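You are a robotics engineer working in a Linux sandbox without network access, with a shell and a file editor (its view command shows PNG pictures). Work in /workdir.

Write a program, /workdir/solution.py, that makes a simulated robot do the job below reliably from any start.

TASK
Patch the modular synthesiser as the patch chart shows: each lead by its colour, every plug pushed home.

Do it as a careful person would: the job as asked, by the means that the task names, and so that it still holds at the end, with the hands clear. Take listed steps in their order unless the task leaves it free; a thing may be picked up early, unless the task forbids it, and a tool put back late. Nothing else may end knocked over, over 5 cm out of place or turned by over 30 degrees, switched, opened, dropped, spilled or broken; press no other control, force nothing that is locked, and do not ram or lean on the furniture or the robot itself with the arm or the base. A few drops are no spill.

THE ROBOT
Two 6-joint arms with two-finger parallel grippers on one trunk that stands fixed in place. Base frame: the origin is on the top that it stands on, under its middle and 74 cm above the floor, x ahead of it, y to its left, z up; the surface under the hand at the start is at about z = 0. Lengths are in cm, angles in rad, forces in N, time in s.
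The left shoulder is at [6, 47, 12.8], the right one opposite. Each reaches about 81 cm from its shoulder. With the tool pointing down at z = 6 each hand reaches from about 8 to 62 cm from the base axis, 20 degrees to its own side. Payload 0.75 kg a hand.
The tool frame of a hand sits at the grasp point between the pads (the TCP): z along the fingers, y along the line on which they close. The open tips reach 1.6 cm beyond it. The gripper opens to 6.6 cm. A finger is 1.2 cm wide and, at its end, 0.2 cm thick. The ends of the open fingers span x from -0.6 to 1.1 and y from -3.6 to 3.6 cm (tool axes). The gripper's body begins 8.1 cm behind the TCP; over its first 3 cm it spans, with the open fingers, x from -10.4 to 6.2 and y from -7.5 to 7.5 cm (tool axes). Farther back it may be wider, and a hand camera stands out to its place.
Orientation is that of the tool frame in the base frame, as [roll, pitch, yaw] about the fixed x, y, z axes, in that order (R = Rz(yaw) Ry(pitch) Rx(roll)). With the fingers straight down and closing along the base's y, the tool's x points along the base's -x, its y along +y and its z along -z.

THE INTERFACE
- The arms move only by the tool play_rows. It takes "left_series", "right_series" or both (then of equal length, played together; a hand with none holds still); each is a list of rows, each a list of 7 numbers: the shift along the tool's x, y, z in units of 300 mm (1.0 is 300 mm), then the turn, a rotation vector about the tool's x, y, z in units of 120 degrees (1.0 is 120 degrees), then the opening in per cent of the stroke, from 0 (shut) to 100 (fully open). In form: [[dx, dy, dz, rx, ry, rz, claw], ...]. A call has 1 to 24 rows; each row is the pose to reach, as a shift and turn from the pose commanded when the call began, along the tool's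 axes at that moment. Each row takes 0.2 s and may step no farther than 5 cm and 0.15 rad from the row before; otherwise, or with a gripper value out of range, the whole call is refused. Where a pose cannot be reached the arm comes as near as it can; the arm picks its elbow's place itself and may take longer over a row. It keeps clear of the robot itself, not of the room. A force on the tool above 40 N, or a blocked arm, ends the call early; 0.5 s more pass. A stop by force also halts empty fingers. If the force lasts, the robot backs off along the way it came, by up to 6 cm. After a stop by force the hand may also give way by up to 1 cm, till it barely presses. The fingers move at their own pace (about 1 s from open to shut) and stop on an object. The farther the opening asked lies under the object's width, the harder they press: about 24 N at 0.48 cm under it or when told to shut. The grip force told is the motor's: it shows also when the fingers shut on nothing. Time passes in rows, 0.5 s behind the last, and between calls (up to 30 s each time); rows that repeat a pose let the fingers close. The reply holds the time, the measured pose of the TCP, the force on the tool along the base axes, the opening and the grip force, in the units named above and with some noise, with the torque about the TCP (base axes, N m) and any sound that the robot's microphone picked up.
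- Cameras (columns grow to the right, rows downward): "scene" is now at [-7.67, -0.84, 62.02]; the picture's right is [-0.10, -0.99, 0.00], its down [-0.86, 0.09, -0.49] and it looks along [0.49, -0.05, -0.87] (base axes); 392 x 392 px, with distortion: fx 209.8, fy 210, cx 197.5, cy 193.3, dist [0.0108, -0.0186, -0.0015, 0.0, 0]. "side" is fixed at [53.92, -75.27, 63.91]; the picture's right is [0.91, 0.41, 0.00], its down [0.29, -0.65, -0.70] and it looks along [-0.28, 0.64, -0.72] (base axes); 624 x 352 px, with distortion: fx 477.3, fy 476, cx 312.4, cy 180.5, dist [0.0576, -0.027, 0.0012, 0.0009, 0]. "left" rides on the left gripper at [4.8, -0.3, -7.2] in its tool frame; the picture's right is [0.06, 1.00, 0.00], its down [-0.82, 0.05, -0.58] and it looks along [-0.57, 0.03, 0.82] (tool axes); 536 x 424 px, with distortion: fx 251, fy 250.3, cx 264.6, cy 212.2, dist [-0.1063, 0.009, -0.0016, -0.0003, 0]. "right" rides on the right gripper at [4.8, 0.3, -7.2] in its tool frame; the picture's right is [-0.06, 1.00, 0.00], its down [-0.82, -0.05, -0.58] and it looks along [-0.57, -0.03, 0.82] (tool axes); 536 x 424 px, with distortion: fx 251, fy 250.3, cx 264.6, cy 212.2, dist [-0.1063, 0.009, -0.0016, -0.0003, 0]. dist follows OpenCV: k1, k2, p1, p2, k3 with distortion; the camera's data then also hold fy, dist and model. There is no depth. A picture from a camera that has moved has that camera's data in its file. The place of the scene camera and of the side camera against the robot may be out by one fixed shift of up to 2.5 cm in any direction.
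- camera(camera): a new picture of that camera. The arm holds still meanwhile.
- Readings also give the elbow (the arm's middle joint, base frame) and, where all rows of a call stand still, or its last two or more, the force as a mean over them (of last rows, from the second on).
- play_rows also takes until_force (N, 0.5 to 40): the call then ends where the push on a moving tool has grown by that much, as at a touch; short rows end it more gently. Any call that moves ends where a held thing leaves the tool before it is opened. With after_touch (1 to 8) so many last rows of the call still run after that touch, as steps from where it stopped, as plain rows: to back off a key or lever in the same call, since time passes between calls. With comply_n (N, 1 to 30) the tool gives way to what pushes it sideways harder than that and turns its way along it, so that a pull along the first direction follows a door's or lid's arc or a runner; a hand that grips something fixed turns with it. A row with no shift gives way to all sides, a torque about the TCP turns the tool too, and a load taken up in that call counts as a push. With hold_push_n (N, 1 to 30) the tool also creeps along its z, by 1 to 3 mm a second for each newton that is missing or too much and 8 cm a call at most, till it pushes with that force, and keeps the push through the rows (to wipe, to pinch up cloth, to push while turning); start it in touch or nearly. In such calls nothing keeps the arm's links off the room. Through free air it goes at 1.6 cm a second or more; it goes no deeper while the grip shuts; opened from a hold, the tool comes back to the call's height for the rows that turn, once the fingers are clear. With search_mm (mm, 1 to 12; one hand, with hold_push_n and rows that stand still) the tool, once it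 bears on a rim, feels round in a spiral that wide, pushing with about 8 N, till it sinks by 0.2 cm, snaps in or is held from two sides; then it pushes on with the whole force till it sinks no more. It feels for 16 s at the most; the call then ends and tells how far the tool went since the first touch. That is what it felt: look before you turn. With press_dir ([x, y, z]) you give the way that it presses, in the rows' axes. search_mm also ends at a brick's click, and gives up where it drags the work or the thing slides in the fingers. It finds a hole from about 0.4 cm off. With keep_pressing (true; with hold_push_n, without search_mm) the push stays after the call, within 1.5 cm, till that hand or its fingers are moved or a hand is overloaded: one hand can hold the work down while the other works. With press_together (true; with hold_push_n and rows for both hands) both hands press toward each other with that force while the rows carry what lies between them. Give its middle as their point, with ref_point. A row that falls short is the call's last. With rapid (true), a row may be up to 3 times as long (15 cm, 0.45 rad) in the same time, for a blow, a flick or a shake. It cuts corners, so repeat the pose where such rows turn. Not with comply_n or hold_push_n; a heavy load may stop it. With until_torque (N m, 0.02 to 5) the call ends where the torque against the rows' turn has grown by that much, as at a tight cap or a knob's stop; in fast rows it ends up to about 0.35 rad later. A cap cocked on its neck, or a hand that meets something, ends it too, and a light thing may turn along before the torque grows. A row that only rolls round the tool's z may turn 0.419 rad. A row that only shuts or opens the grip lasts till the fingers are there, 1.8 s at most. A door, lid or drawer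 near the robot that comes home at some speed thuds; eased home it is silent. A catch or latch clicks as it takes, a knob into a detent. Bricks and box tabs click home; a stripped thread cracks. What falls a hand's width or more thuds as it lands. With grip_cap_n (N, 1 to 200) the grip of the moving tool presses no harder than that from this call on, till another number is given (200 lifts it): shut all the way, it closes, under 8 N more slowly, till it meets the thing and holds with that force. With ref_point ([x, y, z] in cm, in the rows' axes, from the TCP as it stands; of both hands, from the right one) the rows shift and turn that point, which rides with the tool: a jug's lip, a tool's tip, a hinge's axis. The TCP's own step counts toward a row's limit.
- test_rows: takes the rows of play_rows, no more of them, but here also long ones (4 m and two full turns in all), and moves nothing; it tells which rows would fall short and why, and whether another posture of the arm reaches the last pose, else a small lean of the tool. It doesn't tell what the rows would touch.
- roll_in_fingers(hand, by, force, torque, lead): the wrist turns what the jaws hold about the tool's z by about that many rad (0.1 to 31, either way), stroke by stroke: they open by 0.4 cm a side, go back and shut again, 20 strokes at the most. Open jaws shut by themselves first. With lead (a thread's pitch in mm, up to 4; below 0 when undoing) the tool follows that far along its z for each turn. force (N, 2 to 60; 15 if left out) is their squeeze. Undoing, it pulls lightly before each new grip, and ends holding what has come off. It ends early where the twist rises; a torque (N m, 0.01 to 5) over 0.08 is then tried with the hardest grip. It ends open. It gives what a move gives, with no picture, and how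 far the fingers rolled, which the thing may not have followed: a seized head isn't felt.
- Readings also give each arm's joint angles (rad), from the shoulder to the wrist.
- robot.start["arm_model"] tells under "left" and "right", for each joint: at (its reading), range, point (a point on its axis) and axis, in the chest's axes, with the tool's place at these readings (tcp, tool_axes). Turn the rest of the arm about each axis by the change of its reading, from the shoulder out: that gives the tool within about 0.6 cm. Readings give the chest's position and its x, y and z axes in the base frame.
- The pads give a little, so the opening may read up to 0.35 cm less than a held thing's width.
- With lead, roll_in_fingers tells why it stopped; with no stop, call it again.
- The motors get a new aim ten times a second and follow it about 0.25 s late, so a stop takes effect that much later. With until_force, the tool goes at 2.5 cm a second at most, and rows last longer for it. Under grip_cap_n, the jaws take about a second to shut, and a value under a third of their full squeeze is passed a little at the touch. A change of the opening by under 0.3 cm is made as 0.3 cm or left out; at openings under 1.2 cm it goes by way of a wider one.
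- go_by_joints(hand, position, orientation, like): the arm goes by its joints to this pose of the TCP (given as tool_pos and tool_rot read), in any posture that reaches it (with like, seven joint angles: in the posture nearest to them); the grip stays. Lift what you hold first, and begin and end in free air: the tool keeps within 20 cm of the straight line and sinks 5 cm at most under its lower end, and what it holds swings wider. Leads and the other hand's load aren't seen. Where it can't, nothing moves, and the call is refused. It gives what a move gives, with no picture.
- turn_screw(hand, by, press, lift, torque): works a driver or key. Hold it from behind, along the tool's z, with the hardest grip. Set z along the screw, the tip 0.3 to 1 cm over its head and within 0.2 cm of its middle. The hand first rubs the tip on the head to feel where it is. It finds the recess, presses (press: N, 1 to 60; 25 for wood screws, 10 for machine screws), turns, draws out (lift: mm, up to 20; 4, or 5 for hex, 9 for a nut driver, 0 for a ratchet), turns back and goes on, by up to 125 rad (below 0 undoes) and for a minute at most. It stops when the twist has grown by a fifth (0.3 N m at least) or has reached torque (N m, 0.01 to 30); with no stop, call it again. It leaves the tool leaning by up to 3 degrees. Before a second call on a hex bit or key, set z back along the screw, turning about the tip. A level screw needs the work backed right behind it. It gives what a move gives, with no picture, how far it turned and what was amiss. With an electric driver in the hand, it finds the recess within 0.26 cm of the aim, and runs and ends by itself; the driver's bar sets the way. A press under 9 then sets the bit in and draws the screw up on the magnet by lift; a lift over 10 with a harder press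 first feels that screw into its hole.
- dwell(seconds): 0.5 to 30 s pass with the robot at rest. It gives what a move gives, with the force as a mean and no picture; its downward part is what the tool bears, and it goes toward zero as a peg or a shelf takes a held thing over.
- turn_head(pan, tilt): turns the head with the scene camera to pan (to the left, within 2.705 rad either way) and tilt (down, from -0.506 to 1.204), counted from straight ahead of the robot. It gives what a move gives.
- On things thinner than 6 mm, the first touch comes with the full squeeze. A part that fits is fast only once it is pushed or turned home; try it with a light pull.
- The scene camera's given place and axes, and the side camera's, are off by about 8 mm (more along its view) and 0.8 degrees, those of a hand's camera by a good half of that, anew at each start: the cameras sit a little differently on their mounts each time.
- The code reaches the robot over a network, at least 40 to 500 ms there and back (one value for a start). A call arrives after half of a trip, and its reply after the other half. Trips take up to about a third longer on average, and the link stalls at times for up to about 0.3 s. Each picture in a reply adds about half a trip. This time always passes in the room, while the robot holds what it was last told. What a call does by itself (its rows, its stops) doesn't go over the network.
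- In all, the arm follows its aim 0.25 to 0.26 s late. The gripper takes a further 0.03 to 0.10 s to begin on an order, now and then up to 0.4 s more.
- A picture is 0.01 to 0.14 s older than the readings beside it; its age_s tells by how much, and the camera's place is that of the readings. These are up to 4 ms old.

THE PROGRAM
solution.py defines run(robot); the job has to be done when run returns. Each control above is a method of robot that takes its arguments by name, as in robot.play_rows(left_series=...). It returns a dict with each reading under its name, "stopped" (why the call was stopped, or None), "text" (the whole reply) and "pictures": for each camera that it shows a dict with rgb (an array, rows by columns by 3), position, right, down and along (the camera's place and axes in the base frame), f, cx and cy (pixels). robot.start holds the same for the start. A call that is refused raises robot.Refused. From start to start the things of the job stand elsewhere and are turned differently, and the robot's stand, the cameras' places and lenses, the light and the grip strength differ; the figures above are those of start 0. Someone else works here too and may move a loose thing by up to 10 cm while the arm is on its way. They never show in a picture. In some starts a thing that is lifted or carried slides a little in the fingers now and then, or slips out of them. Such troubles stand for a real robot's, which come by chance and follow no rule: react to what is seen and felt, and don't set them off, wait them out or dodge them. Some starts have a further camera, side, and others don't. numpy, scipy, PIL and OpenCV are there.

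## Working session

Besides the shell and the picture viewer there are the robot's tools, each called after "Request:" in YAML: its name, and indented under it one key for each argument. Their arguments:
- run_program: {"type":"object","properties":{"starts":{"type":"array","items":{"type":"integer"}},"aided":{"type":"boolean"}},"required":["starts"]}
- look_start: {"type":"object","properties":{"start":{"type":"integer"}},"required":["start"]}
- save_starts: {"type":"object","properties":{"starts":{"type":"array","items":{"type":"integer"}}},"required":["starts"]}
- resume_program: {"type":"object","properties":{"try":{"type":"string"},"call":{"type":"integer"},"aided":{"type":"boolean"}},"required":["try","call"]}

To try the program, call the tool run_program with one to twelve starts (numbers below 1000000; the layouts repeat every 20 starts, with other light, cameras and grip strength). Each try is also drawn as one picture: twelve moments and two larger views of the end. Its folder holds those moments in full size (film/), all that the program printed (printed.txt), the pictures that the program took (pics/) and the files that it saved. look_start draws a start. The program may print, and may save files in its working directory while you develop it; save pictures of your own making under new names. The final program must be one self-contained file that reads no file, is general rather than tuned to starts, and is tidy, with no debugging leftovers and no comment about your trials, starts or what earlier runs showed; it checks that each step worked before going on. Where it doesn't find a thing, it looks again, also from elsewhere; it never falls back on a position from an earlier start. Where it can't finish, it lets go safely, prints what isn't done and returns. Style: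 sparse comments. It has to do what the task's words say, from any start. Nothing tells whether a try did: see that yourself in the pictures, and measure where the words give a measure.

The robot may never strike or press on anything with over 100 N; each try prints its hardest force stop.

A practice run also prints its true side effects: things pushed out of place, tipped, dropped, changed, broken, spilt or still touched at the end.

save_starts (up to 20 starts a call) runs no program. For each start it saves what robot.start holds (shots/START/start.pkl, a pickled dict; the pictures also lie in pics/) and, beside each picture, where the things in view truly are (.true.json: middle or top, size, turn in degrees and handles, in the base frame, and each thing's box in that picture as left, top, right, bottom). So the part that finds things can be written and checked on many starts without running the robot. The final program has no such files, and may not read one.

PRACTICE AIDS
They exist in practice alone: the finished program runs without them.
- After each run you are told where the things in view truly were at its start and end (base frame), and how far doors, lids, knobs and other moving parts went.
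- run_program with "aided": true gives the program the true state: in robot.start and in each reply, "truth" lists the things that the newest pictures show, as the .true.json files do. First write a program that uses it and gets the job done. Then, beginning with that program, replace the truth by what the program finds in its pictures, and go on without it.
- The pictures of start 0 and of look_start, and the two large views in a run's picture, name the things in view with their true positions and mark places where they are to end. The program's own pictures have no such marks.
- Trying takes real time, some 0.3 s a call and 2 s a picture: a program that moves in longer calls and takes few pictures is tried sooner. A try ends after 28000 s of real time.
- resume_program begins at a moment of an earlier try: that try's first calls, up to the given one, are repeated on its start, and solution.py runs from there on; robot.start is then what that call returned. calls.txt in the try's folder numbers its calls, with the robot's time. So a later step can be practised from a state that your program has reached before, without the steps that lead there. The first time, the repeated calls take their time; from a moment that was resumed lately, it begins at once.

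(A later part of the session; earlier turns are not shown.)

```bash
cd /workdir && cat s4_room.py && sed -n 1,420p s5_job.py
```

```text
# ---------------------------------------------------------------- where things stand

HAND_BOXES = np.array([[[-0.3, -1.7, -1.5], [1.1, 1.7, 1.6]], [[-0.7, -2.7, -5], [1.4, 2.7, -1.5]],
                       [[-3, -4.5, -6.2], [3, 4.5, -5]], [[-3, -7.5, -9], [3, 7.5, -6.2]],
                       [[3, -2.1, -10], [6.2, 2.1, -7.5]], [[-10.4, -2.2, -12], [-3, 2.2, -9.3]],
                       [[-3.5, -3.5, -20], [3.5, 3.5, -9]]])
HAND = np.concatenate([np.stack(np.meshgrid(*np.linspace(low, high, 3).T), -1).reshape(-1, 3) for low, high in HAND_BOXES])
HALF_CASE = np.array([16.5, 7.2])
MAST = np.array([[min(-0.18 * (z - 12), 0), 0, z] for z in range(4, 50, 4)])


def box_distance(points, low, high):
    outside = np.maximum(low - points, points - high)
    return (np.linalg.norm(np.maximum(outside, 0), axis=-1) + np.minimum(outside.max(-1), 0)).min()


def hand_distance(tool, points):
    return box_distance((tool.inv() @ points)[:, None], HAND_BOXES[:, 0], HAND_BOXES[:, 1])


def hands_apart(a, b):
    return min(hand_distance(a, b @ HAND), hand_distance(b, a @ HAND))


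def level(pose):
    return Pose(np.r_[pose.p[:2], PANEL_HEIGHT], yawed(heading_of(pose.R[:, 0])))


class Room:
    """The synthesiser and the chart in the base frame; the plugs that stand in jacks, and those of them that are home."""

    def __init__(self):
        self.synth = self.chart = None
        self.scene_shift = np.zeros(3)
        self.plugs, self.home = {}, set()

    def ahead(self):
        return heading_of(self.synth.R[:, 1])

    def locate_synth(self, pic, swing=0.015):
        rough = PANEL.search(pic, np.arange(10, 60), np.arange(-25, 26), PANEL_HEIGHT, np.arange(-150, -29, 4))
        eye, met, share = PANEL.fit(pic, rough.inv() @ pic.pose, 1.2, swing, np.linalg.norm(rough.p - pic.pose.p))
        note('synth', met, share, (pic.pose @ eye.inv()).p)  #dev
        if met < 80 or share < (0.7 if self.plugs else 0.5):
            return None
        self.synth = level(pic.pose @ eye.inv())
        return pic.pose @ eye.inv()

    def locate_chart(self, scene):
        rough = CHART.search(scene, np.arange(33, 70, 1.5), np.arange(-33, 33, 1.5), 0, np.arange(-130, -49, 5), SHEET_TILT)
        eye, met, share = CHART.fit(scene, rough.inv() @ scene.pose, 1.5, 0.05, 75)
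        note('chart', met, share, (scene.pose @ eye.inv()).p)  #dev
        if met > 200 and share > 0.5:
            self.chart = scene.pose @ eye.inv()

    def align_scene(self, seen, pics):
        """Takes the scene camera's fixed shift from where the hand cameras see the synthesiser."""
        places = []
        for pic in pics:
            eye, met, share = PANEL.fit(pic, self.synth.inv() @ pic.pose, 1.6, 0.045, 25)
            if met > 150 and share > 0.5:
                places.append(pic.pose.p - self.synth.R @ eye.p)
        if places:
            self.synth = level(Pose(np.mean(places, 0), self.synth.R))
            self.scene_shift = self.scene_shift + self.synth.p - seen.p
        note('aligned', places, self.scene_shift)  #dev
        return bool(places)

    def footprint_gap(self, point):
        return box_distance((self.synth.inv() @ point)[:2], -HALF_CASE, HALF_CASE)

    def floor_at(self, point):
        """The height of the synthesiser's panel or of the table, whichever lies under the point."""
        return PANEL_HEIGHT * (self.footprint_gap(point) < 0)

    def resting_point(self, pic, px):
        on_panel = pic.on_level(px, pic.pose, PANEL_HEIGHT + RADIUS)
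        return on_panel if self.floor_at(on_panel) else pic.on_level(px, pic.pose, RADIUS)

    def standing(self, heights, without=None, colours=HUES):
        """Points at these heights over the seated plugs."""
        jacks = [jack for jack, colour in self.plugs.items() if jack != without and colour in colours]
        points = [jack_point(jack) + z * UP for jack in jacks for z in heights]
        return self.synth @ np.reshape(points or [0, 0, -99], (-1, 3))

    def cables(self):
        """Points along the seated plugs and the arches between them."""
        tops = [(3 * jack_point(a) + jack_point(b)) / 4 + 11 * UP for a in self.plugs for b in self.plugs
                if a != b and self.plugs[a] == self.plugs[b]]
        return np.r_[self.standing((3, 6, 9)), self.synth @ np.reshape(tops, (-1, 3))]

    def gaps(self, tool):
        """The hand's distances from the synthesiser, its knobs, the chart, the mast and the sides of the work space."""
        points = tool @ HAND
        low = points[points[:, 2] < 11]
        return np.array([box_distance(self.synth.inv() @ points, [*-HALF_CASE, -9], [*HALF_CASE, -0.6]),
                         box_distance(self.synth.inv() @ points, [-13.7, 2.3, -9], [13.7, 4.3, 1.4]),
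                         box_distance(self.chart.inv() @ points, [-21, -9, -15], [21, 29.7, 0]),
                         min(hand_distance(tool, MAST[:2]) - 4.5, hand_distance(tool, MAST[2:]) - 2),
                         min(55 - np.abs(points[:, 1]).max(), 46 - np.abs(low[:, 1]).max(initial=0))])

    def crowding(self, tool):
        gaps = np.r_[self.gaps(tool), hand_distance(tool, self.cables())]
        return (np.maximum(3 - gaps, 0) ** 2) @ [1, 1, 1, 1, 0.3, 0.5]


# ---------------------------------------------------------------- the job

LEAN = 50
UPRIGHT_AXIS = np.array([np.sin(np.radians(LEAN)), 0, np.cos(np.radians(LEAN))])
PADS = np.array([0.45, 0, 0.9])
GRIP_FROM_FACE = 1.75
HANDOVER = np.array([19.0, 0.0, 21.5])
OVER_CABLES = 22
SWINGS = (0, 35, 70, 0)
ROUNDS, PATIENCE = 2, 16


def cheapest(options, possible=lambda choice: True):
    return next((choice for _, choice in sorted(options, key=lambda option: option[0]) if possible(choice)), None)


def between_pads(plug):
    """A plug's pose in the tool frame once the fingers have shut on it."""
    axis = unit(plug.R[:, 2] * [1, 0, 1])
    return plug_at(plug @ [0, 0, -GRIP_FROM_FACE] * [1, 0, 1] + axis * (GRIP_FROM_FACE - BODY / 2), axis)


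def grip_angle(arm):
    return np.degrees(np.arctan2(arm.plug.R[0, 2], arm.plug.R[2, 2]))


def backed(tool, back, up=0.0):
    return tool.moved(up * UP - back * tool.R[:, 2])


def held_off(arm, tool):
    return arm.first_reached([backed(tool, 4, 3), backed(tool, 0, 4), tool])


class Job:
    def __init__(self, robot):
        self.rig, self.room = Rig(robot), Room()
        self.patch = self.scene = None
        self.pinched, self.missed, self.sights, self.pressed = [], [], [], []

    # ------------------------------------------------------------ getting to know the place

    def calibrate(self, arm, pic):
        """Finds the hand camera's true place from the open fingers in its picture."""
        eye, _, share = finger_outline(STROKE).fit(pic, arm.mount, 0.55, 0.008)
        note('fingers', arm.side, share, eye.p - arm.mount.p)  #dev
        if share > arm.eye_quality:
            arm.eye, arm.eye_quality = eye, share
        pic.pose = pic.tool @ arm.eye
        return pic

    def survey(self):
        self.scene = self.rig.picture('scene')
        self.scene.pose = self.scene.pose.moved(self.room.scene_shift)
        seen = self.room.locate_synth(self.scene)
        self.room.locate_chart(self.scene)
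        return seen

    def prepare(self):
        rig, room = self.rig, self.room
        pics = [self.calibrate(arm, rig.look(arm)) for arm in rig.arms]
        self.park()
        for pan, tilt in ((0, 0.95), (0.25, 0.85), (-0.25, 0.85), (0, 1.05)):
            seen = self.survey()
            if seen and room.chart:
                room.align_scene(seen, pics)
                self.survey()
                return self.study_chart()
            rig.robot.turn_head(pan=pan, tilt=tilt)
        raise Setback('the synthesiser or its chart is not found')

    def study_chart(self):
        rig, room = self.rig, self.room
        middle = room.chart @ [0, 18, 0]
        for x, aside in ((30, 0), (26, 8), (33, -8), (22, -4), (35, 5)):
            for arm in sorted(rig.arms, key=lambda arm: -arm.sign * (middle[1] + aside)):
                place = np.array([x, middle[1] + aside, 29])
                tool = Pose(place, tool_axes(heading_of(middle - place), 55))
                if arm.reaches(tool):
                    self.travel({arm: tool, rig.other(arm): self.parked(rig.other(arm))})
                    pic = self.calibrate(arm, rig.look(arm))
                    eye, _, share = CHART.fit(pic, room.chart.inv() @ pic.pose, 2, 0.06, 35)
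                    self.patch = share > 0.5 and read_chart(pic, eye)
                    note('chart read', share, self.patch)  #dev
                    if self.patch:
                        return
                    break
        raise Setback('the chart cannot be read')

    # ------------------------------------------------------------ moving about

    def travel(self, goals, speed=4.5):
        """Takes the hands to their goals by way of a height that clears what stands on the table."""
        paths = {}
        for arm, goal in goals.items():
            if (np.array(arm.tool.gap(goal)) < [1.5, 0.08]).all() and arm.opening <= arm.width + 0.5:
                continue
            ends = [[end, backed(end, 0, OVER_CABLES - end.p[2])] if end.p[2] < OVER_CABLES else []
                    for end in (backed(arm.tool, 4), backed(goal, 4))]
            stops = ends[0] + ends[1][::-1] if np.linalg.norm((goal.p - arm.tool.p)[:2]) > 8 else []
            paths[arm] = arm.path(*filter(arm.reaches, stops), goal)
        if paths:
            self.rig.follow_apart(paths, speed)

    def parked(self, arm):
        return Pose([37, 38 * arm.sign, 26], tool_axes(0, 0))

    def park(self):
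        self.travel({arm: self.parked(arm) for arm in self.rig.arms})

    def aside(self, arm, place):
        """Where the hand waits while the other one works at the place."""
        if place[1] * arm.sign > -14:
            return self.parked(arm)
        return Pose([21, 17 * arm.sign, 27], tool_axes(-50 * arm.sign, 5))

    def viewpoint(self, arm, target):
        """A pose from which the hand camera looks steeply down on the target, between or just past the open fingers."""
        options = []
        outward = arm.bearing(target)
        for heading, lean, past in product((0, outward / 2, outward, -outward / 2), (0, 15, -15, 30, -30), (0, 2)):
            R = tool_axes(heading, lean)
            sight = unit(R @ (PADS + [past, 0, 0] - arm.eye.p))
            tool = Pose(target - sight * max(16, (15 - target[2]) / -sight[2]) - R @ [past, 0, 0], R)
            cost = (degrees_between(sight, -UP) / 30) ** 4 + (lean / 25) ** 2 + (heading / 60) ** 2 + past / 2
            options.append((self.room.crowding(tool) + cost, tool))
        return cheapest(options, arm.reaches)

    # ------------------------------------------------------------ picking a lead up

    def grounded(self, plug, pic):
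        """The plug shifted along the line of sight onto what it lies on, unless it is plainly higher."""
        sight = middle_of(plug) - pic.pose.p
        height = middle_of(plug)[2] - RADIUS - self.room.floor_at(middle_of(plug))
        return plug.moved(sight * height / -sight[2]) if -2.5 < height < -0.1 * sight[2] else plug

    def lying_plugs(self, pic, colour, height):
        found = []
        radius = 0.3 * pic.data['f'] * -pic.pose.R[2, 2] / (pic.pose.p[2] - height)
        for middle, end in thick_spots(pic, colour, radius)[:5]:
            middle = self.room.resting_point(pic, middle)
            along = pic.on_level(end, pic.pose, middle[2]) - middle
            fits = [fit_plug(colour, [(pic, pic.pose)], plug_at(middle, way * along), 0.8, 0.12) for way in (1, -1)]
            plug, (share,) = max(fits, key=lambda fit: fit[1])
            mark_plug(pic, pic.pose, plug)  #dev
            note('lying', middle_of(plug), plug.R[:, 2], [fit[1] for fit in fits])  #dev
            if share > 0.6 and np.linalg.norm(middle - pic.pose.p) < 40:
                found.append((self.grounded(plug, pic), share))
        return found

    def seen_closer(self, pic, colour, plug):
        seen, (share,) = fit_plug(colour, [(pic, pic.pose)], plug, 0.8, 0.08)
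        mark_plug(pic, pic.pose, seen)  #dev
        note('closer', middle_of(seen), seen.R[:, 2], share)  #dev
        if share > 0.55:
            return self.grounded(seen, pic)
        around = self.lying_plugs(pic, colour, middle_of(plug)[2])
        alike = [other for other, _ in around if other.R[:, 2] @ plug.R[:, 2] > 0.9]
        seen = cheapest([(other.gap(plug)[0], other) for other in alike], lambda other: other.gap(plug)[0] < 6)
        if seen is None:
            raise Setback('the plug is not where it was')
        return seen

    def pinch(self, plug, way, lean):
        """The tool pose that takes a lying plug, the fingertips just pressing on what it lies on."""
        R = tool_axes(heading_of(-way * plug.R[:, 2]), lean)
        depth = RADIUS + 0.2 - 0.54 * abs(np.sin(np.radians(lean)))
        return Pose(middle_of(plug) + R[:, 2] * depth / -R[2, 2] - R @ [0.46, 0, 1.6], R)

    def best_pinch(self, arm, pic, plugs):
        options = []
        landing = np.array([(x, y, 0.3) for x in (-0.7, 0, 0.7) for y in (-1.7, -1.35, -1, 1, 1.35, 1.7)])
        for plug, share in plugs:
            beside = Pose(middle_of(plug), tool_axes(heading_of(plug.R[:, 2]), 0)) @ landing
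            clutter = (sample(pic.vivid, pic.project(beside, pic.pose), 0) > 0.5).mean()
            for way, lean in product((1, -1), (0, 10, -10, 20, -20, 30, -30)):
                tool = self.pinch(plug, way, lean)
                if self.room.gaps(tool)[:4].min() > 0 and hand_distance(tool, self.room.standing((1, 3))) > 0.8:
                    tried = sum(4 + 4 * (angle < 0.25) for shift, angle in map(tool.gap, self.pinched) if shift < 2.5)
                    cost = 12 * clutter + tried - 10 * share + (lean / 18) ** 2 + 8 * (way < 0)
                    options.append((self.room.crowding(tool) + cost, (plug, way, lean)))
        return cheapest(options, lambda pinch: all(arm.reaches(self.pinch(*pinch).moved(up * UP)) for up in (0, 7)))

    def places(self, colour):
        """Where to look for the lead: where the scene camera shows its colour, then all over the table."""
        self.park()
        self.survey()
        yield from lead_places(self.scene, colour, self.room.chart)
        for x, y in ((14, 0), (16, 22), (36, 28), (48, 18), (32, 8), (32, -8), (46, -4), (44, -28), (30, -30), (16, -22)):
            yield np.array([x, y, RADIUS])

    def fetch(self, colour):
        rig = self.rig
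        for arm in rig.arms:
            arm.opening = STROKE
        for place in self.places(colour):
            arm = rig.left if place[1] > 0 else rig.right
            for retry in range(3):
                tool = self.viewpoint(arm, place)
                if tool is None:
                    break
                self.travel({arm: tool, rig.other(arm): self.aside(rig.other(arm), place)})
                pic = rig.look(arm)
                plugs = self.lying_plugs(pic, colour, RADIUS + self.room.floor_at(place))
                pinch = self.best_pinch(arm, pic, plugs)
                if pinch:
                    return self.pick(arm, colour, *pinch)
                seen = [middle_of(plug) for plug, _ in plugs] + lead_places(pic, colour, self.room.chart)
                if not seen:
                    break
                place = seen[0]
                if retry or plugs:
                    arm = rig.other(arm)
        raise DeadEnd(f'the {colour} lead is not found where it can be taken')

    def pick(self, arm, colour, plug, way, lean):
        rig = self.rig
        note('pinch', arm.side, way, lean)  #dev
        self.pinched.append(self.pinch(plug, way, lean))
        arm.opening = 2.8
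        self.travel({arm: self.pinch(plug, way, lean).moved(6 * UP)})
        for height, options in ((2.2, {}), (0, {'until_force': 15, 'free': False})):
            plug = self.seen_closer(rig.look(arm), colour, plug)
            rig.go(arm, self.pinch(plug, way, lean).moved(height * UP), speed=1.5, **options)
        note('touched', arm.force)  #dev
        rig.relax(arm)
        arm.plug, arm.upright = arm.tool.inv() @ plug, False
        rig.grip(arm, 0)
        note('pinched', arm.width, arm.force, arm.tool.p - self.pinch(plug, way, lean).p)  #dev
        if not 0.5 < arm.width < 1.1:
            rig.grip(arm, 2.8)
        rig.go(arm, arm.tool.moved(6 * UP), speed=2, free=False)
        if not arm.holds:
            raise Setback('the plug was missed')
        self.draw_out(arm, plug)

    def draw_out(self, arm, plug):
        """Pulls a cable that may be caught under the synthesiser straight up from there, so as not to drag it."""
        run = middle_of(plug) - np.outer(range(12), plug.R[:, 2] * [1, 1, 0])
        gaps = np.array([max(self.room.footprint_gap(point), 0) for point in run])
        if gaps[0] == 0 or gaps.min() > 2:
            return
        edge = run[np.argmax(gaps < gaps.min() + 0.6)] * [1, 1, 0]
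        options = []
        for swing, lean in product(range(-90, 91, 30), range(-60, 61, 15)):
            R = tool_axes(heading_of(-arm.tool.R[:, 0]) + swing, lean)
            stops = [Pose(edge + height * UP, R) for height in (12, 22, 32)]
            kink = degrees_between(R @ arm.plug.R[:, 2], UP)
            options.append(((kink / 35) ** 2 + (swing / 70) ** 2 + 3 * self.room.crowding(stops[0]), stops))
        stops = cheapest(options, lambda stops: all(map(arm.reaches, stops)))
        note('draw out', gaps.min(), edge, stops and (heading_of(-stops[0].R[:, 0]), degrees_between(stops[0].R @ arm.plug.R[:, 2], UP)))  #dev
        if stops:
            self.rig.go(arm, *stops, speed=2, free=False)
            self.survey()

    def lift(self, arm):
        """Raises the lead as straight up as the arm can, and carries it high over the synthesiser."""
        self.travel({self.rig.other(arm): self.aside(self.rig.other(arm), arm.tool.p)})
        reach = np.clip(np.linalg.norm((arm.tool.p - arm.foot)[:2]), 39, 47)
        bearings = np.linspace(arm.bearing(arm.tool.p), arm.bearing(HANDOVER), 4)[:3]
        self.rig.go(arm, *[Pose(arm.foot + reach * toward(b) + 43.5 * UP, tool_axes(b, 35)) for b in bearings], speed=4)

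    def put_down(self):
        """Lays what the hands hold on the table in front of the synthesiser."""
        rig = self.rig
        if all(arm.holds for arm in rig.arms):
            self.swap(rig.left)
        for arm in rig.arms:
            if arm.holds and arm.tool.p[2] > OVER_CABLES:
                self.travel({arm: self.high_pose(arm), rig.other(arm): self.parked(rig.other(arm))})
                R = tool_axes(-80 * arm.sign, 15)
                rig.go(arm, Pose([14, 4 * arm.sign, 20], R), Pose([14, 13 * arm.sign, 4], R), speed=2)
            if arm.holds:
                self.let_go(arm)

    # ------------------------------------------------------------ from hand to hand

    def high_pose(self, arm, swing=0):
        """The tool pose from which the lead's other plug hangs at the hand-over place."""
        angle, heading = grip_angle(arm), (swing - 100) * arm.sign
        above, lean = (np.interp(abs(angle), [LEAN, 90], span) for span in ([16.5, 20.5], [17, 32]))
        place = HANDOVER + above * UP - 5.7 * (angle > 0) * toward(heading)
        return arm.first_reached([Pose(place, tool_axes(heading, lean + more)) for more in (0, 5, 10, 15, 20)])

    def facing(self, arm, heading, lean, roll=0.33):
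        """Tool axes for taking a hanging plug; rolled, so that the hand's bracket passes the cable."""
        return turn(roll * arm.sign * toward(-heading * arm.sign)) @ tool_axes(-heading * arm.sign, lean)

    def low_pose(self, R, plug, back=0.0):
        return Pose(plug @ [0, 0, -GRIP_FROM_FACE] - R @ (PADS + back * np.cross(UPRIGHT_AXIS, [0, 1, 0])), R)

    def hanging_plug(self, pic, colour, expected, nod):
        """The plug that hangs near the expected pose; nod is how far it may tip along the line of sight."""
        found = []
        distance = np.linalg.norm(middle_of(expected) - pic.pose.p)
        for size in (0.36, 0.24):
            for spot in thick_spots(pic, colour, size * pic.data['f'] / distance)[:4]:
                sight, end = (pic.ray(px, pic.pose) for px in spot)
                middle, across = pic.pose.p + distance * sight, unit(np.cross(sight, end))
                axes = [unit(expected.R[:, 2] - across * (across @ expected.R[:, 2]))]
                axes += [turn(across * angle) @ sight for angle in (0.8, 1.6, 2.4, -0.8, -1.6, -2.4) if nod > 0.1]
                for axis in axes if np.linalg.norm(middle - middle_of(expected)) < 10 else ():
                    guess = Pose(middle + axis * BODY / 2, np.c_[across, np.cross(axis, across), axis])
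                    plug, (share,) = fit_plug(colour, [(pic, pic.pose)], guess, [0.4, 2, 1], [0.1, nod])
                    mark_plug(pic, pic.pose, plug)  #dev
                    note('hanging', size, middle_of(plug), plug.R[:, 2], share, true_plugs(colour))  #dev
                    if share > (0.5 if axis is axes[0] else 0.66) and abs(plug.R[:, 2] @ sight) < 0.85 and plug.R[2, 2] < 0.3:
                        surprise = 0.04 * np.linalg.norm(plug.p - expected.p) - 0.1 * plug.R[:, 2] @ expected.R[:, 2]
                        found.append((surprise - share, plug))
                    if share > 0.75 and axis is axes[0]:
                        break
            if found:
                return cheapest(found)

    def settled_plug(self, arm, colour, expected):
        """The hanging plug, if it is seen, once it has stopped swinging; and the picture of it."""
        plug = None
        for look in range(7):
            before, pic = plug, self.rig.look(arm)
            plug = self.hanging_plug(pic, colour, expected, 0.15)
            if look and (plug is before or plug and before and plug.gap(before)[0] < 0.3):
                break
            self.rig.wait(3 if look else 0.5)
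        return plug, pic

    def spot_hanging(self, arm, colour, swing):
        """The hanging plug's pose from two points of view, since one alone leaves its slant open."""
        rig, holder = self.rig, self.rig.other(arm)
        plug, planes = plug_at(HANDOVER, -UP), []
        for heading, lean, back, up in ((72, 26, 8.5, 3), (45, 55, 5, 0), (58, 40, 6, 3), (80, 20, 9, -1)):
            tool = self.low_pose(self.facing(arm, heading, lean), plug).moved(up * UP - back * toward(-heading * arm.sign))
            if not arm.reaches(tool) or self.room.gaps(tool).min() < 1.5:
                continue
            self.travel({holder: self.high_pose(holder, swing), arm: tool}, speed=3.5)
            if not holder.holds:
                return None
            seen, pic = self.settled_plug(arm, colour, plug)
            if seen:
                plug = seen
                planes.append(unit(np.cross(plug.p - pic.pose.p, plug.R[:, 2])))
            if len(planes) == 2:
                axis = np.linalg.lstsq(np.r_[planes, 0.04 * np.eye(3)], np.r_[0, 0, 0.04 * plug.R[:, 2]], rcond=None)[0]
                return self.hanging_plug(pic, colour, plug_at(middle_of(plug), axis), 0.015)

    def free_for(self, arm, tool):
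        return hands_apart(tool, self.rig.other(arm).tool) > 2 and self.room.gaps(tool).min() > 1.8 and arm.reaches(tool)

    def taking_axes(self, arm, plug):
        holder, axis = self.rig.other(arm), plug.R[:, 2]
        options = []
        for heading, lean, roll in product((55, 70, 85, 100, 40), range(35, 81, 3), (0.33, 0.48, 0.18, -0.33, -0.48)):
            R = self.facing(arm, heading, lean, roll)
            x, y, z = axis @ R
            cost = ((np.degrees(np.arctan2(x, z)) - LEAN) / 6) ** 2 + (y / 0.4) ** 4 + ((heading - 55) / 30) ** 2
            if cost < 14:
                options.append((cost + (max(LEAN - lean, 0) / 5) ** 2 + (abs(roll) < 0.2) * 3 + (roll < 0) * 2, R))
        # A kinked cable holds its plug far aslant: then any way round the plug's axis will do that clears the cable.
        cable = np.linspace(plug @ [0, 0, -7], holder.tool @ holder.plug @ [0, 0, -7], 8)
        for around in np.radians(range(0, 360, 15)) if degrees_between(axis, -UP) > 35 else ():
            R = turn(around * axis) @ turn_onto(UPRIGHT_AXIS, axis)
            unusual = angle_between(self.facing(arm, 55, LEAN), R)
            tight = max(2 - hand_distance(self.low_pose(R, plug), cable), 0)
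            if unusual < 2 and R[2, 2] < 0.2:
                options.append((3 + unusual ** 2 + 2 * tight ** 2, R))

        options = [(cost + 7 * sum(angle_between(old, R) < 0.45 for old in self.missed), R) for cost, R in options]
        return cheapest(options, lambda R: all(self.free_for(arm, self.low_pose(R, plug, back)) for back in (0, 3)))

    def close_in(self, arm, colour, plug, R, short):
        """Brings the open pads round the hanging plug; returns its pose and the tool's axes."""
        rig, holder = self.rig, self.rig.other(arm)
        for look in range(3):
            goal = self.low_pose(R, plug, short)
            note('take', *arm.tool.gap(goal), hands_apart(goal, holder.tool))  #dev
            if hands_apart(goal, holder.tool) < 1 or not holder.holds:
                raise Setback('the hanging plug has got away')
            rig.go(arm, goal, speed=2)
            seen = self.hanging_plug(rig.look(arm), colour, plug, 0.015)
            if not seen and short > 2:
                raise Setback('the hanging plug has got away')
            plug = seen or plug
            if short > 2 or arm.tool.gap(self.low_pose(R, plug, short))[0] < 0.35:
                break
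            # A plug that gives way is being pushed along by its cable: lean the hand back from it.
            leaning = turn(-0.11 * R[:, 1]) @ R
            given = (self.low_pose(R, plug, short).p - goal.p) @ R[:, 2]
            if not look and given > 0.45 and arm.reaches(self.low_pose(leaning, plug, short)):
                note('leaning back')  #dev
                R = leaning
        return plug, R

    def take(self, arm, colour, swing):
        """Takes the plug that hangs from the other hand, which shows it turned by so many degrees."""
        rig, holder = self.rig, self.rig.other(arm)
        arm.opening = STROKE
        if holder.tool.p[2] < 33:
            self.lift(holder)
        plug = self.spot_hanging(arm, colour, swing)
        R = plug and self.taking_axes(arm, plug)
        if R is None:
            raise Setback('no plug hangs where it can be taken')
        note('axes', heading_of(R[:, 2]), degrees_between(R[:, 2], -UP), plug.R[:, 2] @ R)  #dev
        wide = [tool for tool in (self.low_pose(axes, plug, 9.5) for axes in (arm.tool.R, R)) if self.free_for(arm, tool)]
        if wide and arm.tool.gap(wide[-1])[1] > 0.7:
            note('wide turn', len(wide))  #dev
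            rig.go(arm, *wide, speed=3)
        self.missed.append(R)
        plug, R = self.close_in(arm, colour, plug, R, 3)
        arm.opening = 3.2
        for short in (0.25, 0.7):
            plug, R = self.close_in(arm, colour, plug, R, short)
            rig.grip(arm, 0)
            arm.plug, arm.upright = between_pads(arm.tool.inv() @ plug), True
            note('taken', arm.width, arm.plug.p, grip_angle(arm))  #dev
            if arm.width > 0.7:
                self.missed.clear()
                return
            behind_pads = arm.width > 0.42
```

```bash
cd /workdir && sed -n 420,870p s5_job.py; cat e9.py; cat build.py
```

```text
            behind_pads = arm.width > 0.42
            rig.grip(arm, 3.2)
            if not behind_pads:
                break
        raise Setback('the hanging plug was missed')

    def offering(self, arm, lean):
        """Tool axes that turn the held plug's tail up and toward the other hand, so that the cable takes no kink."""
        return tool_axes(-55 * arm.sign, lean) if grip_angle(arm) > 0 else tool_axes(45 * arm.sign, -30)

    def abreast(self, arm, height):
        return Pose([HANDOVER[0], 7.5 * arm.sign, np.clip(height, 25, 36)], self.offering(arm, 33))

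    def come_abreast(self):
        """The hands that hold a lead draw apart, and then come level."""
        self.rig.move({arm: self.abreast(arm, arm.tool.p[2]) for arm in self.rig.arms})
        self.rig.move({arm: self.abreast(arm, 28) for arm in self.rig.arms})

    def swap(self, arm):
        """The hand comes below the other one and lets its plug hang."""
        rig, holder = self.rig, self.rig.other(arm)
        goals = {arm: Pose(HANDOVER + [0, 2 * arm.sign, 2.5], self.offering(arm, 55)), holder: self.high_pose(holder)}
        rig.move({hand: self.abreast(hand, hand.tool.p[2]) for hand in rig.arms})
        rig.move({hand: self.abreast(hand, goal.p[2]) for hand, goal in goals.items()})
        rig.move(goals)
        if holder.holds:
            rig.grip(arm, STROKE)
            out = backed(arm.tool, 2.5)
            rig.go(arm, out, out.moved(-5 * toward(heading_of(out.R[:, 2]))), speed=3)

    # ------------------------------------------------------------ seeing the panel

    def register(self, arm, pic):
        """The camera's pose in the panel's frame; None if the panel is not made out."""
        synth = self.room.synth
        guesses = [(synth.moved(ahead * synth.R[:, 1]), 1.2, 0.05) for ahead in (0, -2, 2)]
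        if arm.panel is not None:
            shift, angle = arm.panel_from.gap(pic.tool)
            doubt = min(0.15 + 0.05 * shift + angle, 1.0), min(0.012 + 0.05 * angle + 0.001 * shift, 0.04)
            guesses.insert(0, (arm.panel, *doubt))
        fits = []
        for panel, shift, swing in guesses:
            eye, met, share = PANEL.fit(pic, panel.inv() @ pic.pose, shift, swing)
            note('panel', arm.side, met, share, (pic.pose @ eye.inv()).p)  #dev
            if met > 70 and share > 0.42:
                fits.append((-met, eye))
                if share > 0.55:
                    break
        eye = cheapest(fits)
        if eye is not None:
            mark(pic, pic.project(PANEL.P, eye))  #dev
            arm.panel, arm.panel_from = pic.pose @ eye.inv(), pic.tool
        return eye

    def view(self, arm):
        """A picture of the panel with the camera's pose in its frame, or None."""
        pic = self.rig.look(arm)
        eye = self.register(arm, pic)
        return eye and (pic, eye)

    def measure(self, arm, colour):
        """The held plug's pose in the panel's frame, and whether the other hand's camera has seen it too."""
        own = self.view(arm)
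        if not own:
            raise Setback('the panel is not made out')
        views = [view for view in (own, self.view(self.rig.other(arm))) if view]
        tool = own[1] @ arm.eye.inv()
        fits = []
        for shift, swing, swivel in ((0.25, 0.1, 0), (0.7, 0.2, 0), (0.5, 0.15, 0.4), (0.5, 0.15, -0.4)):
            Q = turn([0, swivel, 0])
            plug, shares = fit_plug(colour, views, tool @ Pose(PADS - Q @ PADS, Q) @ arm.plug, shift, swing, floor=0.1)
            near, far = shares[0], sum(shares[1:])
            note('plug', shares, 'in hand', (tool.inv() @ plug).p, (tool.inv() @ plug).R[:, 2], 'face', plug.p, 'axis', plug.R[:2, 2], true_plugs(colour))  #dev
            if near > 0.2 and near + far > 0.45:
                fits.append((-near - 2 * far, (plug, far > 0.2)))
            if near > 0.4 and (far > 0.25 or shift > 0.6):
                break
        if not fits:
            arm.upright = False
            raise Setback('the held plug is not made out')
        plug, watched = cheapest(fits)
        for pic, eye in views: mark_plug(pic, eye, plug)  #dev
        arm.plug = tool.inv() @ plug
        return plug, watched

    def proud_by(self, views, colour, jack):
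        """How far the plug in the jack stands proud of the panel; None if no such plug is seen there."""
        views = [view for view in views if view]
        if not views:
            return None
        believed = plug_at(jack_point(jack) + UP * (BODY / 2 + 0.5 * (jack not in self.room.home)), -UP)
        plug, shares = fit_plug(colour, views, believed, [0.05, 0.05, 0.35], 0.03, floor=0.1)
        for view in views: mark_plug(*view, plug)  #dev
        note('proud', colour, jack, plug.p[2], np.array(shares))  #dev
        return plug.p[2] if max(shares) > 0.3 else None

    def overlook(self, arm, across, height):
        """A pose in front of the synthesiser from which the hand camera sees the jacks."""
        options = []
        for swing in (0, 15, 30, 45):
            heading = self.room.ahead() - swing * arm.sign
            place = self.room.synth @ [across, -2, height] - 10.5 * toward(heading)
            options.append((swing, Pose(place, tool_axes(heading, 42))))
        return cheapest(options, lambda tool: arm.reaches(tool) and self.room.gaps(tool).min() > 3)

    def inspect(self):
        """Looks at every plug that was put in, and strikes off those that are not home."""
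        rig, room = self.rig, self.room
        views, heights = [], dict.fromkeys(room.plugs)
        for arm in rig.arms:
            arm.opening = STROKE
        for arm, across, height in ((rig.left, -7, 11), (rig.right, 3, 11), (rig.left, -2, 14), (rig.right, 8, 14)):
            tool = self.overlook(arm, across, height)
            doubtful = [jack for jack, proud in heights.items() if proud is None or proud > 0.15]
            if tool and doubtful:
                self.travel({arm: tool, rig.other(arm): self.parked(rig.other(arm))})
                views.append(self.view(arm))
                heights.update({jack: self.proud_by(views, room.plugs[jack], jack) for jack in doubtful})
        for jack, proud in heights.items() if sum(map(bool, views)) > 1 else ():
            if proud is None or proud > 0.24:
                room.home.discard(jack)
            if proud is None:
                del room.plugs[jack]

    # ------------------------------------------------------------ plugging in

    def at_jack(self, arm, jack):
        """The tool pose that holds a plug seated in the jack, clear of the plugs around it."""
        options = []
        for swing in (0, 10, -10, 20, -20, 30, -30):
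            R = tool_axes(self.room.ahead() / 2 - 20 * arm.sign + swing, LEAN)
            tool = Pose(self.room.synth @ jack_point(jack) - R @ (PADS + GRIP_FROM_FACE * UPRIGHT_AXIS), R)
            tight = max(2 - hand_distance(tool, self.room.standing((1, 2, 3, 4), jack)), 0)
            options.append(((swing / 20) ** 2 + 5 * tight ** 2, tool))
        tool = cheapest(options, lambda tool: arm.reaches(tool) and arm.reaches(tool.moved(6 * UP)))
        if tool is None:
            raise Setback('the jack is out of reach')
        return tool

    def obstruction(self, colour, jack, target, sight):
        """What speaks against this line of sight: things in it, above all of the same colour, and that it was tried."""
        def nearest(points, beyond):
            points = points[(points - target) @ sight < beyond] - target
            return np.linalg.norm(np.cross(points, sight), axis=1).min(initial=9)

        alike = nearest(self.room.standing(range(1, 11), jack, [colour]), 9)
        tried = sum(jack == old_jack and degrees_between(sight, old) < 15 for old_jack, old in self.sights)
        return (12 * (nearest(self.room.standing((1, 2, 3), jack), 0) < 1.2) + 10 * max(2.2 - alike, 0)
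                + 3 * (nearest(self.room.standing(range(4, 9), jack), 0) < 0.9) + 6 * tried)

    def watch_pose(self, arm, colour, jack, worker):
        """A pose from which the hand camera sees, from the side, the plug that the other hand brings to the jack."""
        target = self.room.synth @ (jack_point(jack) + 2 * UP)
        along, cables = heading_of(worker.R[:, 2]), self.room.cables()
        options = []
        for heading in along - arm.sign * np.arange(20, 111, 15):
            for lean in (15, 25, 35, 45, 55):
                R = tool_axes(heading, lean)
                for sight in unit(np.array([[-0.35, -0.5, 1], [0.35, -0.5, 1]])) @ (R @ arm.eye.R).T:
                    across = abs(np.sin(np.radians(heading_of(sight) - along)))
                    obstruction = self.obstruction(colour, jack, target, sight)
                    for distance in (14, 17, 20, 23):
                        tool = Pose(target - distance * sight - R @ arm.eye.p, R)
                        if tool.p[2] > 13 and (np.linalg.norm(tool.p - worker.p) < 14 or not arm.holds):
                            gap = min(hand_distance(tool.moved(-down * UP), cables) for down in (0, 2.5 * arm.holds))
                            tight = max(3 - gap, 0)
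                            blur = distance / (across + 0.01) / np.sqrt(np.linalg.norm(sight[:2]))
                            options.append((blur + 2 * tight ** 2 + obstruction, tool))

        def possible(tool):
            apart = min(hands_apart(tool, pose) for pose in (worker, backed(worker, 0, 5), backed(worker, 5)))
            return apart > 2.5 and self.room.gaps(tool).min() > 2.5 and arm.reaches(tool)

        tool = cheapest(options, possible)
        if tool is None:
            raise Setback('there is no place to watch from')
        self.sights.append((jack, target - tool @ arm.eye.p))
        note('watch', self.room.synth.inv() @ tool.p - jack_point(jack), heading_of(tool.R[:, 2]), degrees_between(tool.R[:, 2], -UP))  #dev
        return tool

    def approach(self, arm, colour, jack):
        """Brings the hand to where it sees the jack, and the other one to where it can watch."""
        rig, other = self.rig, self.rig.other(arm)
        home = self.at_jack(arm, jack)
        goals = {arm: backed(home, 3.5, 2), other: self.watch_pose(other, colour, jack, home)}
        if max(hand.tool.p[2] for hand in rig.arms) > 32 and other.holds:
            self.come_abreast()
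        rig.move({hand: held_off(hand, goal) for hand, goal in goals.items()})
        rig.move(goals)
        checkpoint(self, f'over {jack}')  #dev
        return home

    def watched_plug(self, arm, colour, jack):
        """The held plug's pose; the other hand moves on if something hides the plug from it."""
        other = self.rig.other(arm)
        plug, watched = self.measure(arm, colour)
        for _ in range(2):
            if not watched:
                goal = self.watch_pose(other, colour, jack, arm.tool)
                note('WATCH ANEW')  #dev
                self.rig.go(other, held_off(other, other.tool), held_off(other, goal), goal, speed=3)
                plug, watched = self.measure(arm, colour)
        return plug

    def corrected(self, arm, plug, tip, righting=1.0):
        """The tool pose that stands the plug upright with its tip at this point of the panel."""
        Q = turn(righting * arm.panel.R @ turn_of(turn_onto(plug.R[:, 2], -UP)))
        tool, point = arm.panel_from, arm.plug @ [0, 0, PIN]
        return Pose(tool @ point + self.room.synth.R @ (tip - plug @ [0, 0, PIN]) - Q @ tool.R @ point, Q @ tool.R)

    def sits_well(self, arm, goal):
        """Whether the grip will do for pushing the plug in; a poorer one has to do once the lead's other end is in."""
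        least, most = (28, 68) if self.rig.other(arm).holds else (15, 80)
        clear = self.room.gaps(backed(goal, 0, -1.9))[0] > 0 or grip_angle(arm) < 68
        return least < grip_angle(arm) < most and clear and (arm.plug.p - PADS) @ arm.plug.R[:, 2] > 0.95

    def hover(self, arm, colour, jack, hole):
        """Stands the plug upright just over the hole, and returns its pose there."""
        plug, _ = self.measure(arm, colour)
        for slack in (1, 1, 1.3, 1.8):
            goal = self.corrected(arm, plug, hole + 0.55 * UP)
            if not self.sits_well(arm, goal):
                arm.upright = False
                raise Setback('the plug sits badly in the fingers')
            self.rig.lower_onto(arm, goal)
            plug = self.watched_plug(arm, colour, jack)
            miss = plug @ [0, 0, PIN] - hole
            note('HOVER', miss, degrees_between(plug.R[:, 2], -UP), 'angle', grip_angle(arm))  #dev
            if np.linalg.norm(miss[:2]) < 0.22 * slack and degrees_between(plug.R[:, 2], -UP) < 4 * slack:
                return plug
        raise Setback('the plug does not line up with its jack')

    def tip_outside(self, arm, colour, depth):
        """The held plug's tip in the panel's frame, if it is seen to be less deep than this."""
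        try:
            tip = self.measure(arm, colour)[0] @ [0, 0, PIN]
        except Setback:
            return None
        note('TIP', tip)  #dev
        return tip if tip[2] > -depth else None

    def push_home(self, arm, colour, mouth):
        """Keeps the hand on the jack's axis, and pushes and stirs until the plug will go no farther; tells if it snapped."""
        rig = self.rig
        snaps, rest = rig.snaps, arm.force[2]
        depth, gain, load, stirred = mouth.p[2] - arm.tool.p[2], 1.0, 0.0, False
        for _ in range(26):
            stirred = not stirred and gain < 0.1 and load > (4 if depth < 0.45 else 9)
            on_rim = stirred and depth < 0.33
            if depth < -0.15:
                onward = arm.shifting(-UP * (0.28 if np.linalg.norm((arm.tool.p - mouth.p)[:2]) < 0.13 else 0.1))
            else:
                onward = arm.shifting(-UP * (0.28 if depth < 0.2 else 0.4)) if gain > 0.12 else arm.pressing(3.5)
            try:
                if stirred:
                    rig.stir(arm, 0.4)
                else:
                    rig.nudge(arm, arm.joints(mouth.moved(-depth * UP)) - arm.q + onward)
            except Setback:
                break
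            depth, gain, load = mouth.p[2] - arm.tool.p[2], mouth.p[2] - arm.tool.p[2] - depth, arm.force[2] - rest
            note('stir' if stirred else 'push', arm.tool.p - mouth.p, arm.force, arm.width)  #dev
            if rig.snaps > snaps and (gain < 0.1 and load > 8 or load > 13):
                break
            if not arm.holds or depth > 2.3 or load > (11 if depth < 0.45 else 25):
                break
            if on_rim and (gain < 0.15 or self.tip_outside(arm, colour, 0.12) is not None):
                break
        rig.relax(arm)
        return rig.snaps > snaps

    def let_go(self, arm):
        self.rig.grip(arm, 2.4)
        clear = arm.first_reached([backed(arm.tool, back, up) for back, up in ((5, 0), (3, 2), (1, 3), (0, 0))])
        self.rig.go(arm, clear, speed=3, free=False)

    def release(self, arm, colour, jack, snapped):
        """Lets go of a plug that is in the jack, and sees whether it is home."""
        room = self.room
        room.plugs[jack] = colour
        if snapped:
            room.home.add(jack)
        self.let_go(arm)
        views = [self.view(arm)]
        proud = self.proud_by(views, colour, jack)
        if proud is None or proud > 0.15:
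            proud = self.proud_by(views + [self.view(self.rig.other(arm))], colour, jack)
        if proud is None and not snapped:
            del room.plugs[jack]
            raise Setback('the plug is not in its jack')
        if proud is not None and proud > (0.2 if snapped else 0.15):
            room.home.discard(jack)
            raise Setback('the plug is not home')
        room.home.add(jack)

    def insert(self, arm, colour, jack):
        # The soft arm lets the tip drift a little inward and ahead on its way down.
        aim = hole = jack_point(jack) + [0.03 * arm.sign, -0.04, 0]
        self.approach(arm, colour, jack)
        for _ in range(5):
            plug = self.hover(arm, colour, jack, aim)
            if colour not in self.room.plugs.values() and not self.rig.other(arm).holds:
                raise Setback('the other plug has slipped out')
            snapped = self.push_home(arm, colour, self.corrected(arm, plug, aim, 0.3))
            tip = None if snapped or not arm.holds else self.tip_outside(arm, colour, 0.5)
            if tip is None:
                return self.release(arm, colour, jack, snapped)
            aim = hole + np.clip(aim - hole - 0.5 * (tip - hole), -0.15, 0.15) * [1, 1, 0]
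            self.rig.go(arm, backed(arm.tool, 0, 2), speed=1, free=False)
        arm.upright = False
        raise Setback('the plug does not go in')

    def regrip(self, colour, jack):
        """Shuts a free hand on the plug that stands in the jack."""
        rig = self.rig
        arm = min(rig.arms, key=lambda arm: (arm.holds, arm.sign * (jack[0] - 2)))
        arm.opening = 2.6
        home = self.room.synth.inv() @ self.approach(arm, colour, jack)
        for back in (2, 0):
            proud = self.proud_by([self.view(arm), self.view(rig.other(arm))], colour, jack)
            if proud is None:
                del self.room.plugs[jack]
                self.room.home.discard(jack)
                raise Setback('the plug is not in its jack')
            rig.go(arm, backed(arm.panel @ home, back, proud), speed=1.5)
        rig.grip(arm, 0)
        arm.plug, arm.upright = plug_at(PADS + (GRIP_FROM_FACE - BODY / 2) * UPRIGHT_AXIS, UPRIGHT_AXIS), True
        note('regripped', arm.width)  #dev
        if arm.width < 0.6:
            self.let_go(arm)
            raise Setback('the standing plug was missed')
        return arm, proud

    def press(self, colour, jack):
        arm, proud = self.regrip(colour, jack)
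        snapped = False
        try:
            snapped = self.push_home(arm, colour, arm.tool.moved((PIN - proud) * UP))
        finally:
            self.release(arm, colour, jack, snapped)

    def unplug(self, colour, jack):
        rig = self.rig
        arm, _ = self.regrip(colour, jack)
        start = arm.tool
        del self.room.plugs[jack]
        self.room.home.discard(jack)
        for _ in range(16):
            rig.nudge(arm, arm.pressing(-4))
            height = arm.tool.p[2] - start.p[2]
            note('pull', arm.tool.p - start.p, arm.force, arm.width)  #dev
            if height > 1.6 or not arm.holds or arm.force[2] < -32:
                break
        rig.relax(arm)
        if height <= 1.6 or not arm.holds:
            return self.release(arm, colour, jack, False)
        rig.go(arm, backed(arm.tool, 0, 2), backed(arm.tool, 4, 4), speed=1.5)

    # ------------------------------------------------------------ the whole job

    def done(self, colour):
        return self.room.home.issuperset(self.patch[colour])

    def step(self, colour, failures):
        """Does the next thing that the lead needs, after so many failures in a row."""
        rig, room = self.rig, self.room
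        jacks = sorted(self.patch[colour])
        filled = [jack for jack in jacks if jack in room.plugs]
        proud = [jack for jack in filled if jack not in room.home]
        holders = [arm for arm in rig.arms if arm.holds]
        if proud:
            self.pressed.append(proud[0])
            (self.press if self.pressed.count(proud[0]) % 3 else self.unplug)(colour, proud[0])
        elif filled and holders and holders[0].upright:
            self.insert(holders[0], colour, jacks[jacks[0] in filled])
        elif filled and holders:
            self.let_go(holders[0])
        elif filled:
            self.unplug(colour, filled[0])
        elif not holders:
            self.fetch(colour)
        elif len(holders) == 1:
            self.take(rig.other(holders[0]), colour, SWINGS[failures % len(SWINGS)])
        elif not all(arm.upright for arm in holders):
            self.swap(min(holders, key=lambda arm: arm.upright))
        else:
            arm, jack = min(zip(rig.arms, jacks), key=lambda pair: pair[1][1])
            self.insert(arm, colour, jack)

    def attempt(self, action, *args):
        """Runs the action, and returns the setback that ended it, if any."""
        try:
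            action(*args)
        except (Setback, np.linalg.LinAlgError) as setback:
            print(f'Setback: {setback}.')
            note('SETBACK', setback)  #dev
            count_setback()  #dev
            return setback

    def back_off(self):
        for arm in self.rig.arms:
            if not arm.holds and arm.tool.p[2] < 12:
                self.let_go(arm)

    def start_over(self):
        """Empties the hands, clears the view and finds the synthesiser anew."""
        self.attempt(self.back_off)
        if self.attempt(self.put_down):
            for arm in self.rig.arms:
                self.attempt(self.let_go, arm)
        self.attempt(self.park)
        self.survey()
        for arm in self.rig.arms:
            arm.panel = None

    def connect(self, colour):
        self.pinched, self.missed, patience, in_a_row = [], [], PATIENCE, 0
        while patience and not self.done(colour):
            setback = self.attempt(self.step, colour, in_a_row)
            in_a_row = in_a_row + 1 if setback else 0
            if setback:
                patience = 0 if isinstance(setback, DeadEnd) else patience - 1
                self.attempt(self.back_off if patience and in_a_row % len(SWINGS) else self.start_over)
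            checkpoint(self, colour)  #dev

    def work(self):
        for _ in range(ROUNDS):
            for colour in self.patch:
                self.connect(colour)
            self.attempt(self.inspect)
            checkpoint(self, 'inspected')  #dev
            if all(map(self.done, self.patch)):
                break
        self.attempt(self.park)
        left = [colour for colour in self.patch if not self.done(colour)]
        print(f"Not done: {', '.join(left)}." if left else 'All leads are patched.')


def run(robot):
    job = Job(robot)
    if job.attempt(job.prepare):
        print('Not done: no lead is patched.')
    else:
        job.work()
DEV_PATIENCE = 24


def experiment(robot):
    import random
    rnd = random.Random(int(abs(robot.start['left_tool_pos'][0] * 1000)))
    colours = list(HUES); rnd.shuffle(colours)
    plan = {'lose': set(colours[:2]), 'miss': set(colours[2:4]), 'drop': {colours[4]}}
    note('PLAN', plan)
    hover0, push0, spot0 = Job.hover, Job.push_home, Job.spot_hanging

    def hover(self, arm, colour, jack, hole):
        if colour in plan['lose'] and colour in self.room.plugs.values():
            plan['lose'].discard(colour)
            hover0(self, arm, colour, jack, hole)
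            note('FAULT lose', colour)
            arm.upright = False
            raise Setback('injected loss')
        return hover0(self, arm, colour, jack, hole)

    def push_home(self, arm, colour, mouth):
        if colour in plan['miss'] and colour in self.room.plugs.values():
            plan['miss'].discard(colour)
            off = rnd.uniform(0.2, 0.45) * toward(rnd.uniform(0, 360))
            note('FAULT miss', colour, off)
            mouth = mouth.moved(off)
        return push0(self, arm, colour, mouth)

    def spot_hanging(self, arm, colour, swing):
        seen = spot0(self, arm, colour, swing)
        if colour in plan['drop'] and rnd.random() < 0.6:
            plan['drop'].discard(colour)
            note('FAULT drop', colour)
            holder = self.rig.other(arm)
            self.rig.grip(holder, 2.0)
            self.rig.wait(1)
            self.rig.grip(holder, 0)
        return seen

    Job.hover, Job.push_home, Job.spot_hanging = hover, push_home, spot_hanging
    real_run(robot)
import sys,glob,re,base64
args=sys.argv[1:]
src=''.join(open(f).read() for f in sorted(glob.glob('s[0-9]_*.py')))
if args and args[0]=='final':
    src=''.join(l for l in src.splitlines(True) if not l.rstrip().endswith('#dev'))
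else:
    src+=open('devhooks.py').read()
    for a in args:
        if a.endswith('.py'): src+='\n'+open(a).read()
        elif ':' in a:
            r,c=a.split(':'); f=glob.glob(f'runs/{r}*/state_{c}.pkl')[0]
            src+=f'\nSTATE=({c},{base64.b64encode(open(f,"rb").read())!r})\n'
compile(src,'solution.py','exec'); open('solution.py','w').write(src); print(len(src.splitlines()),'lines')
```

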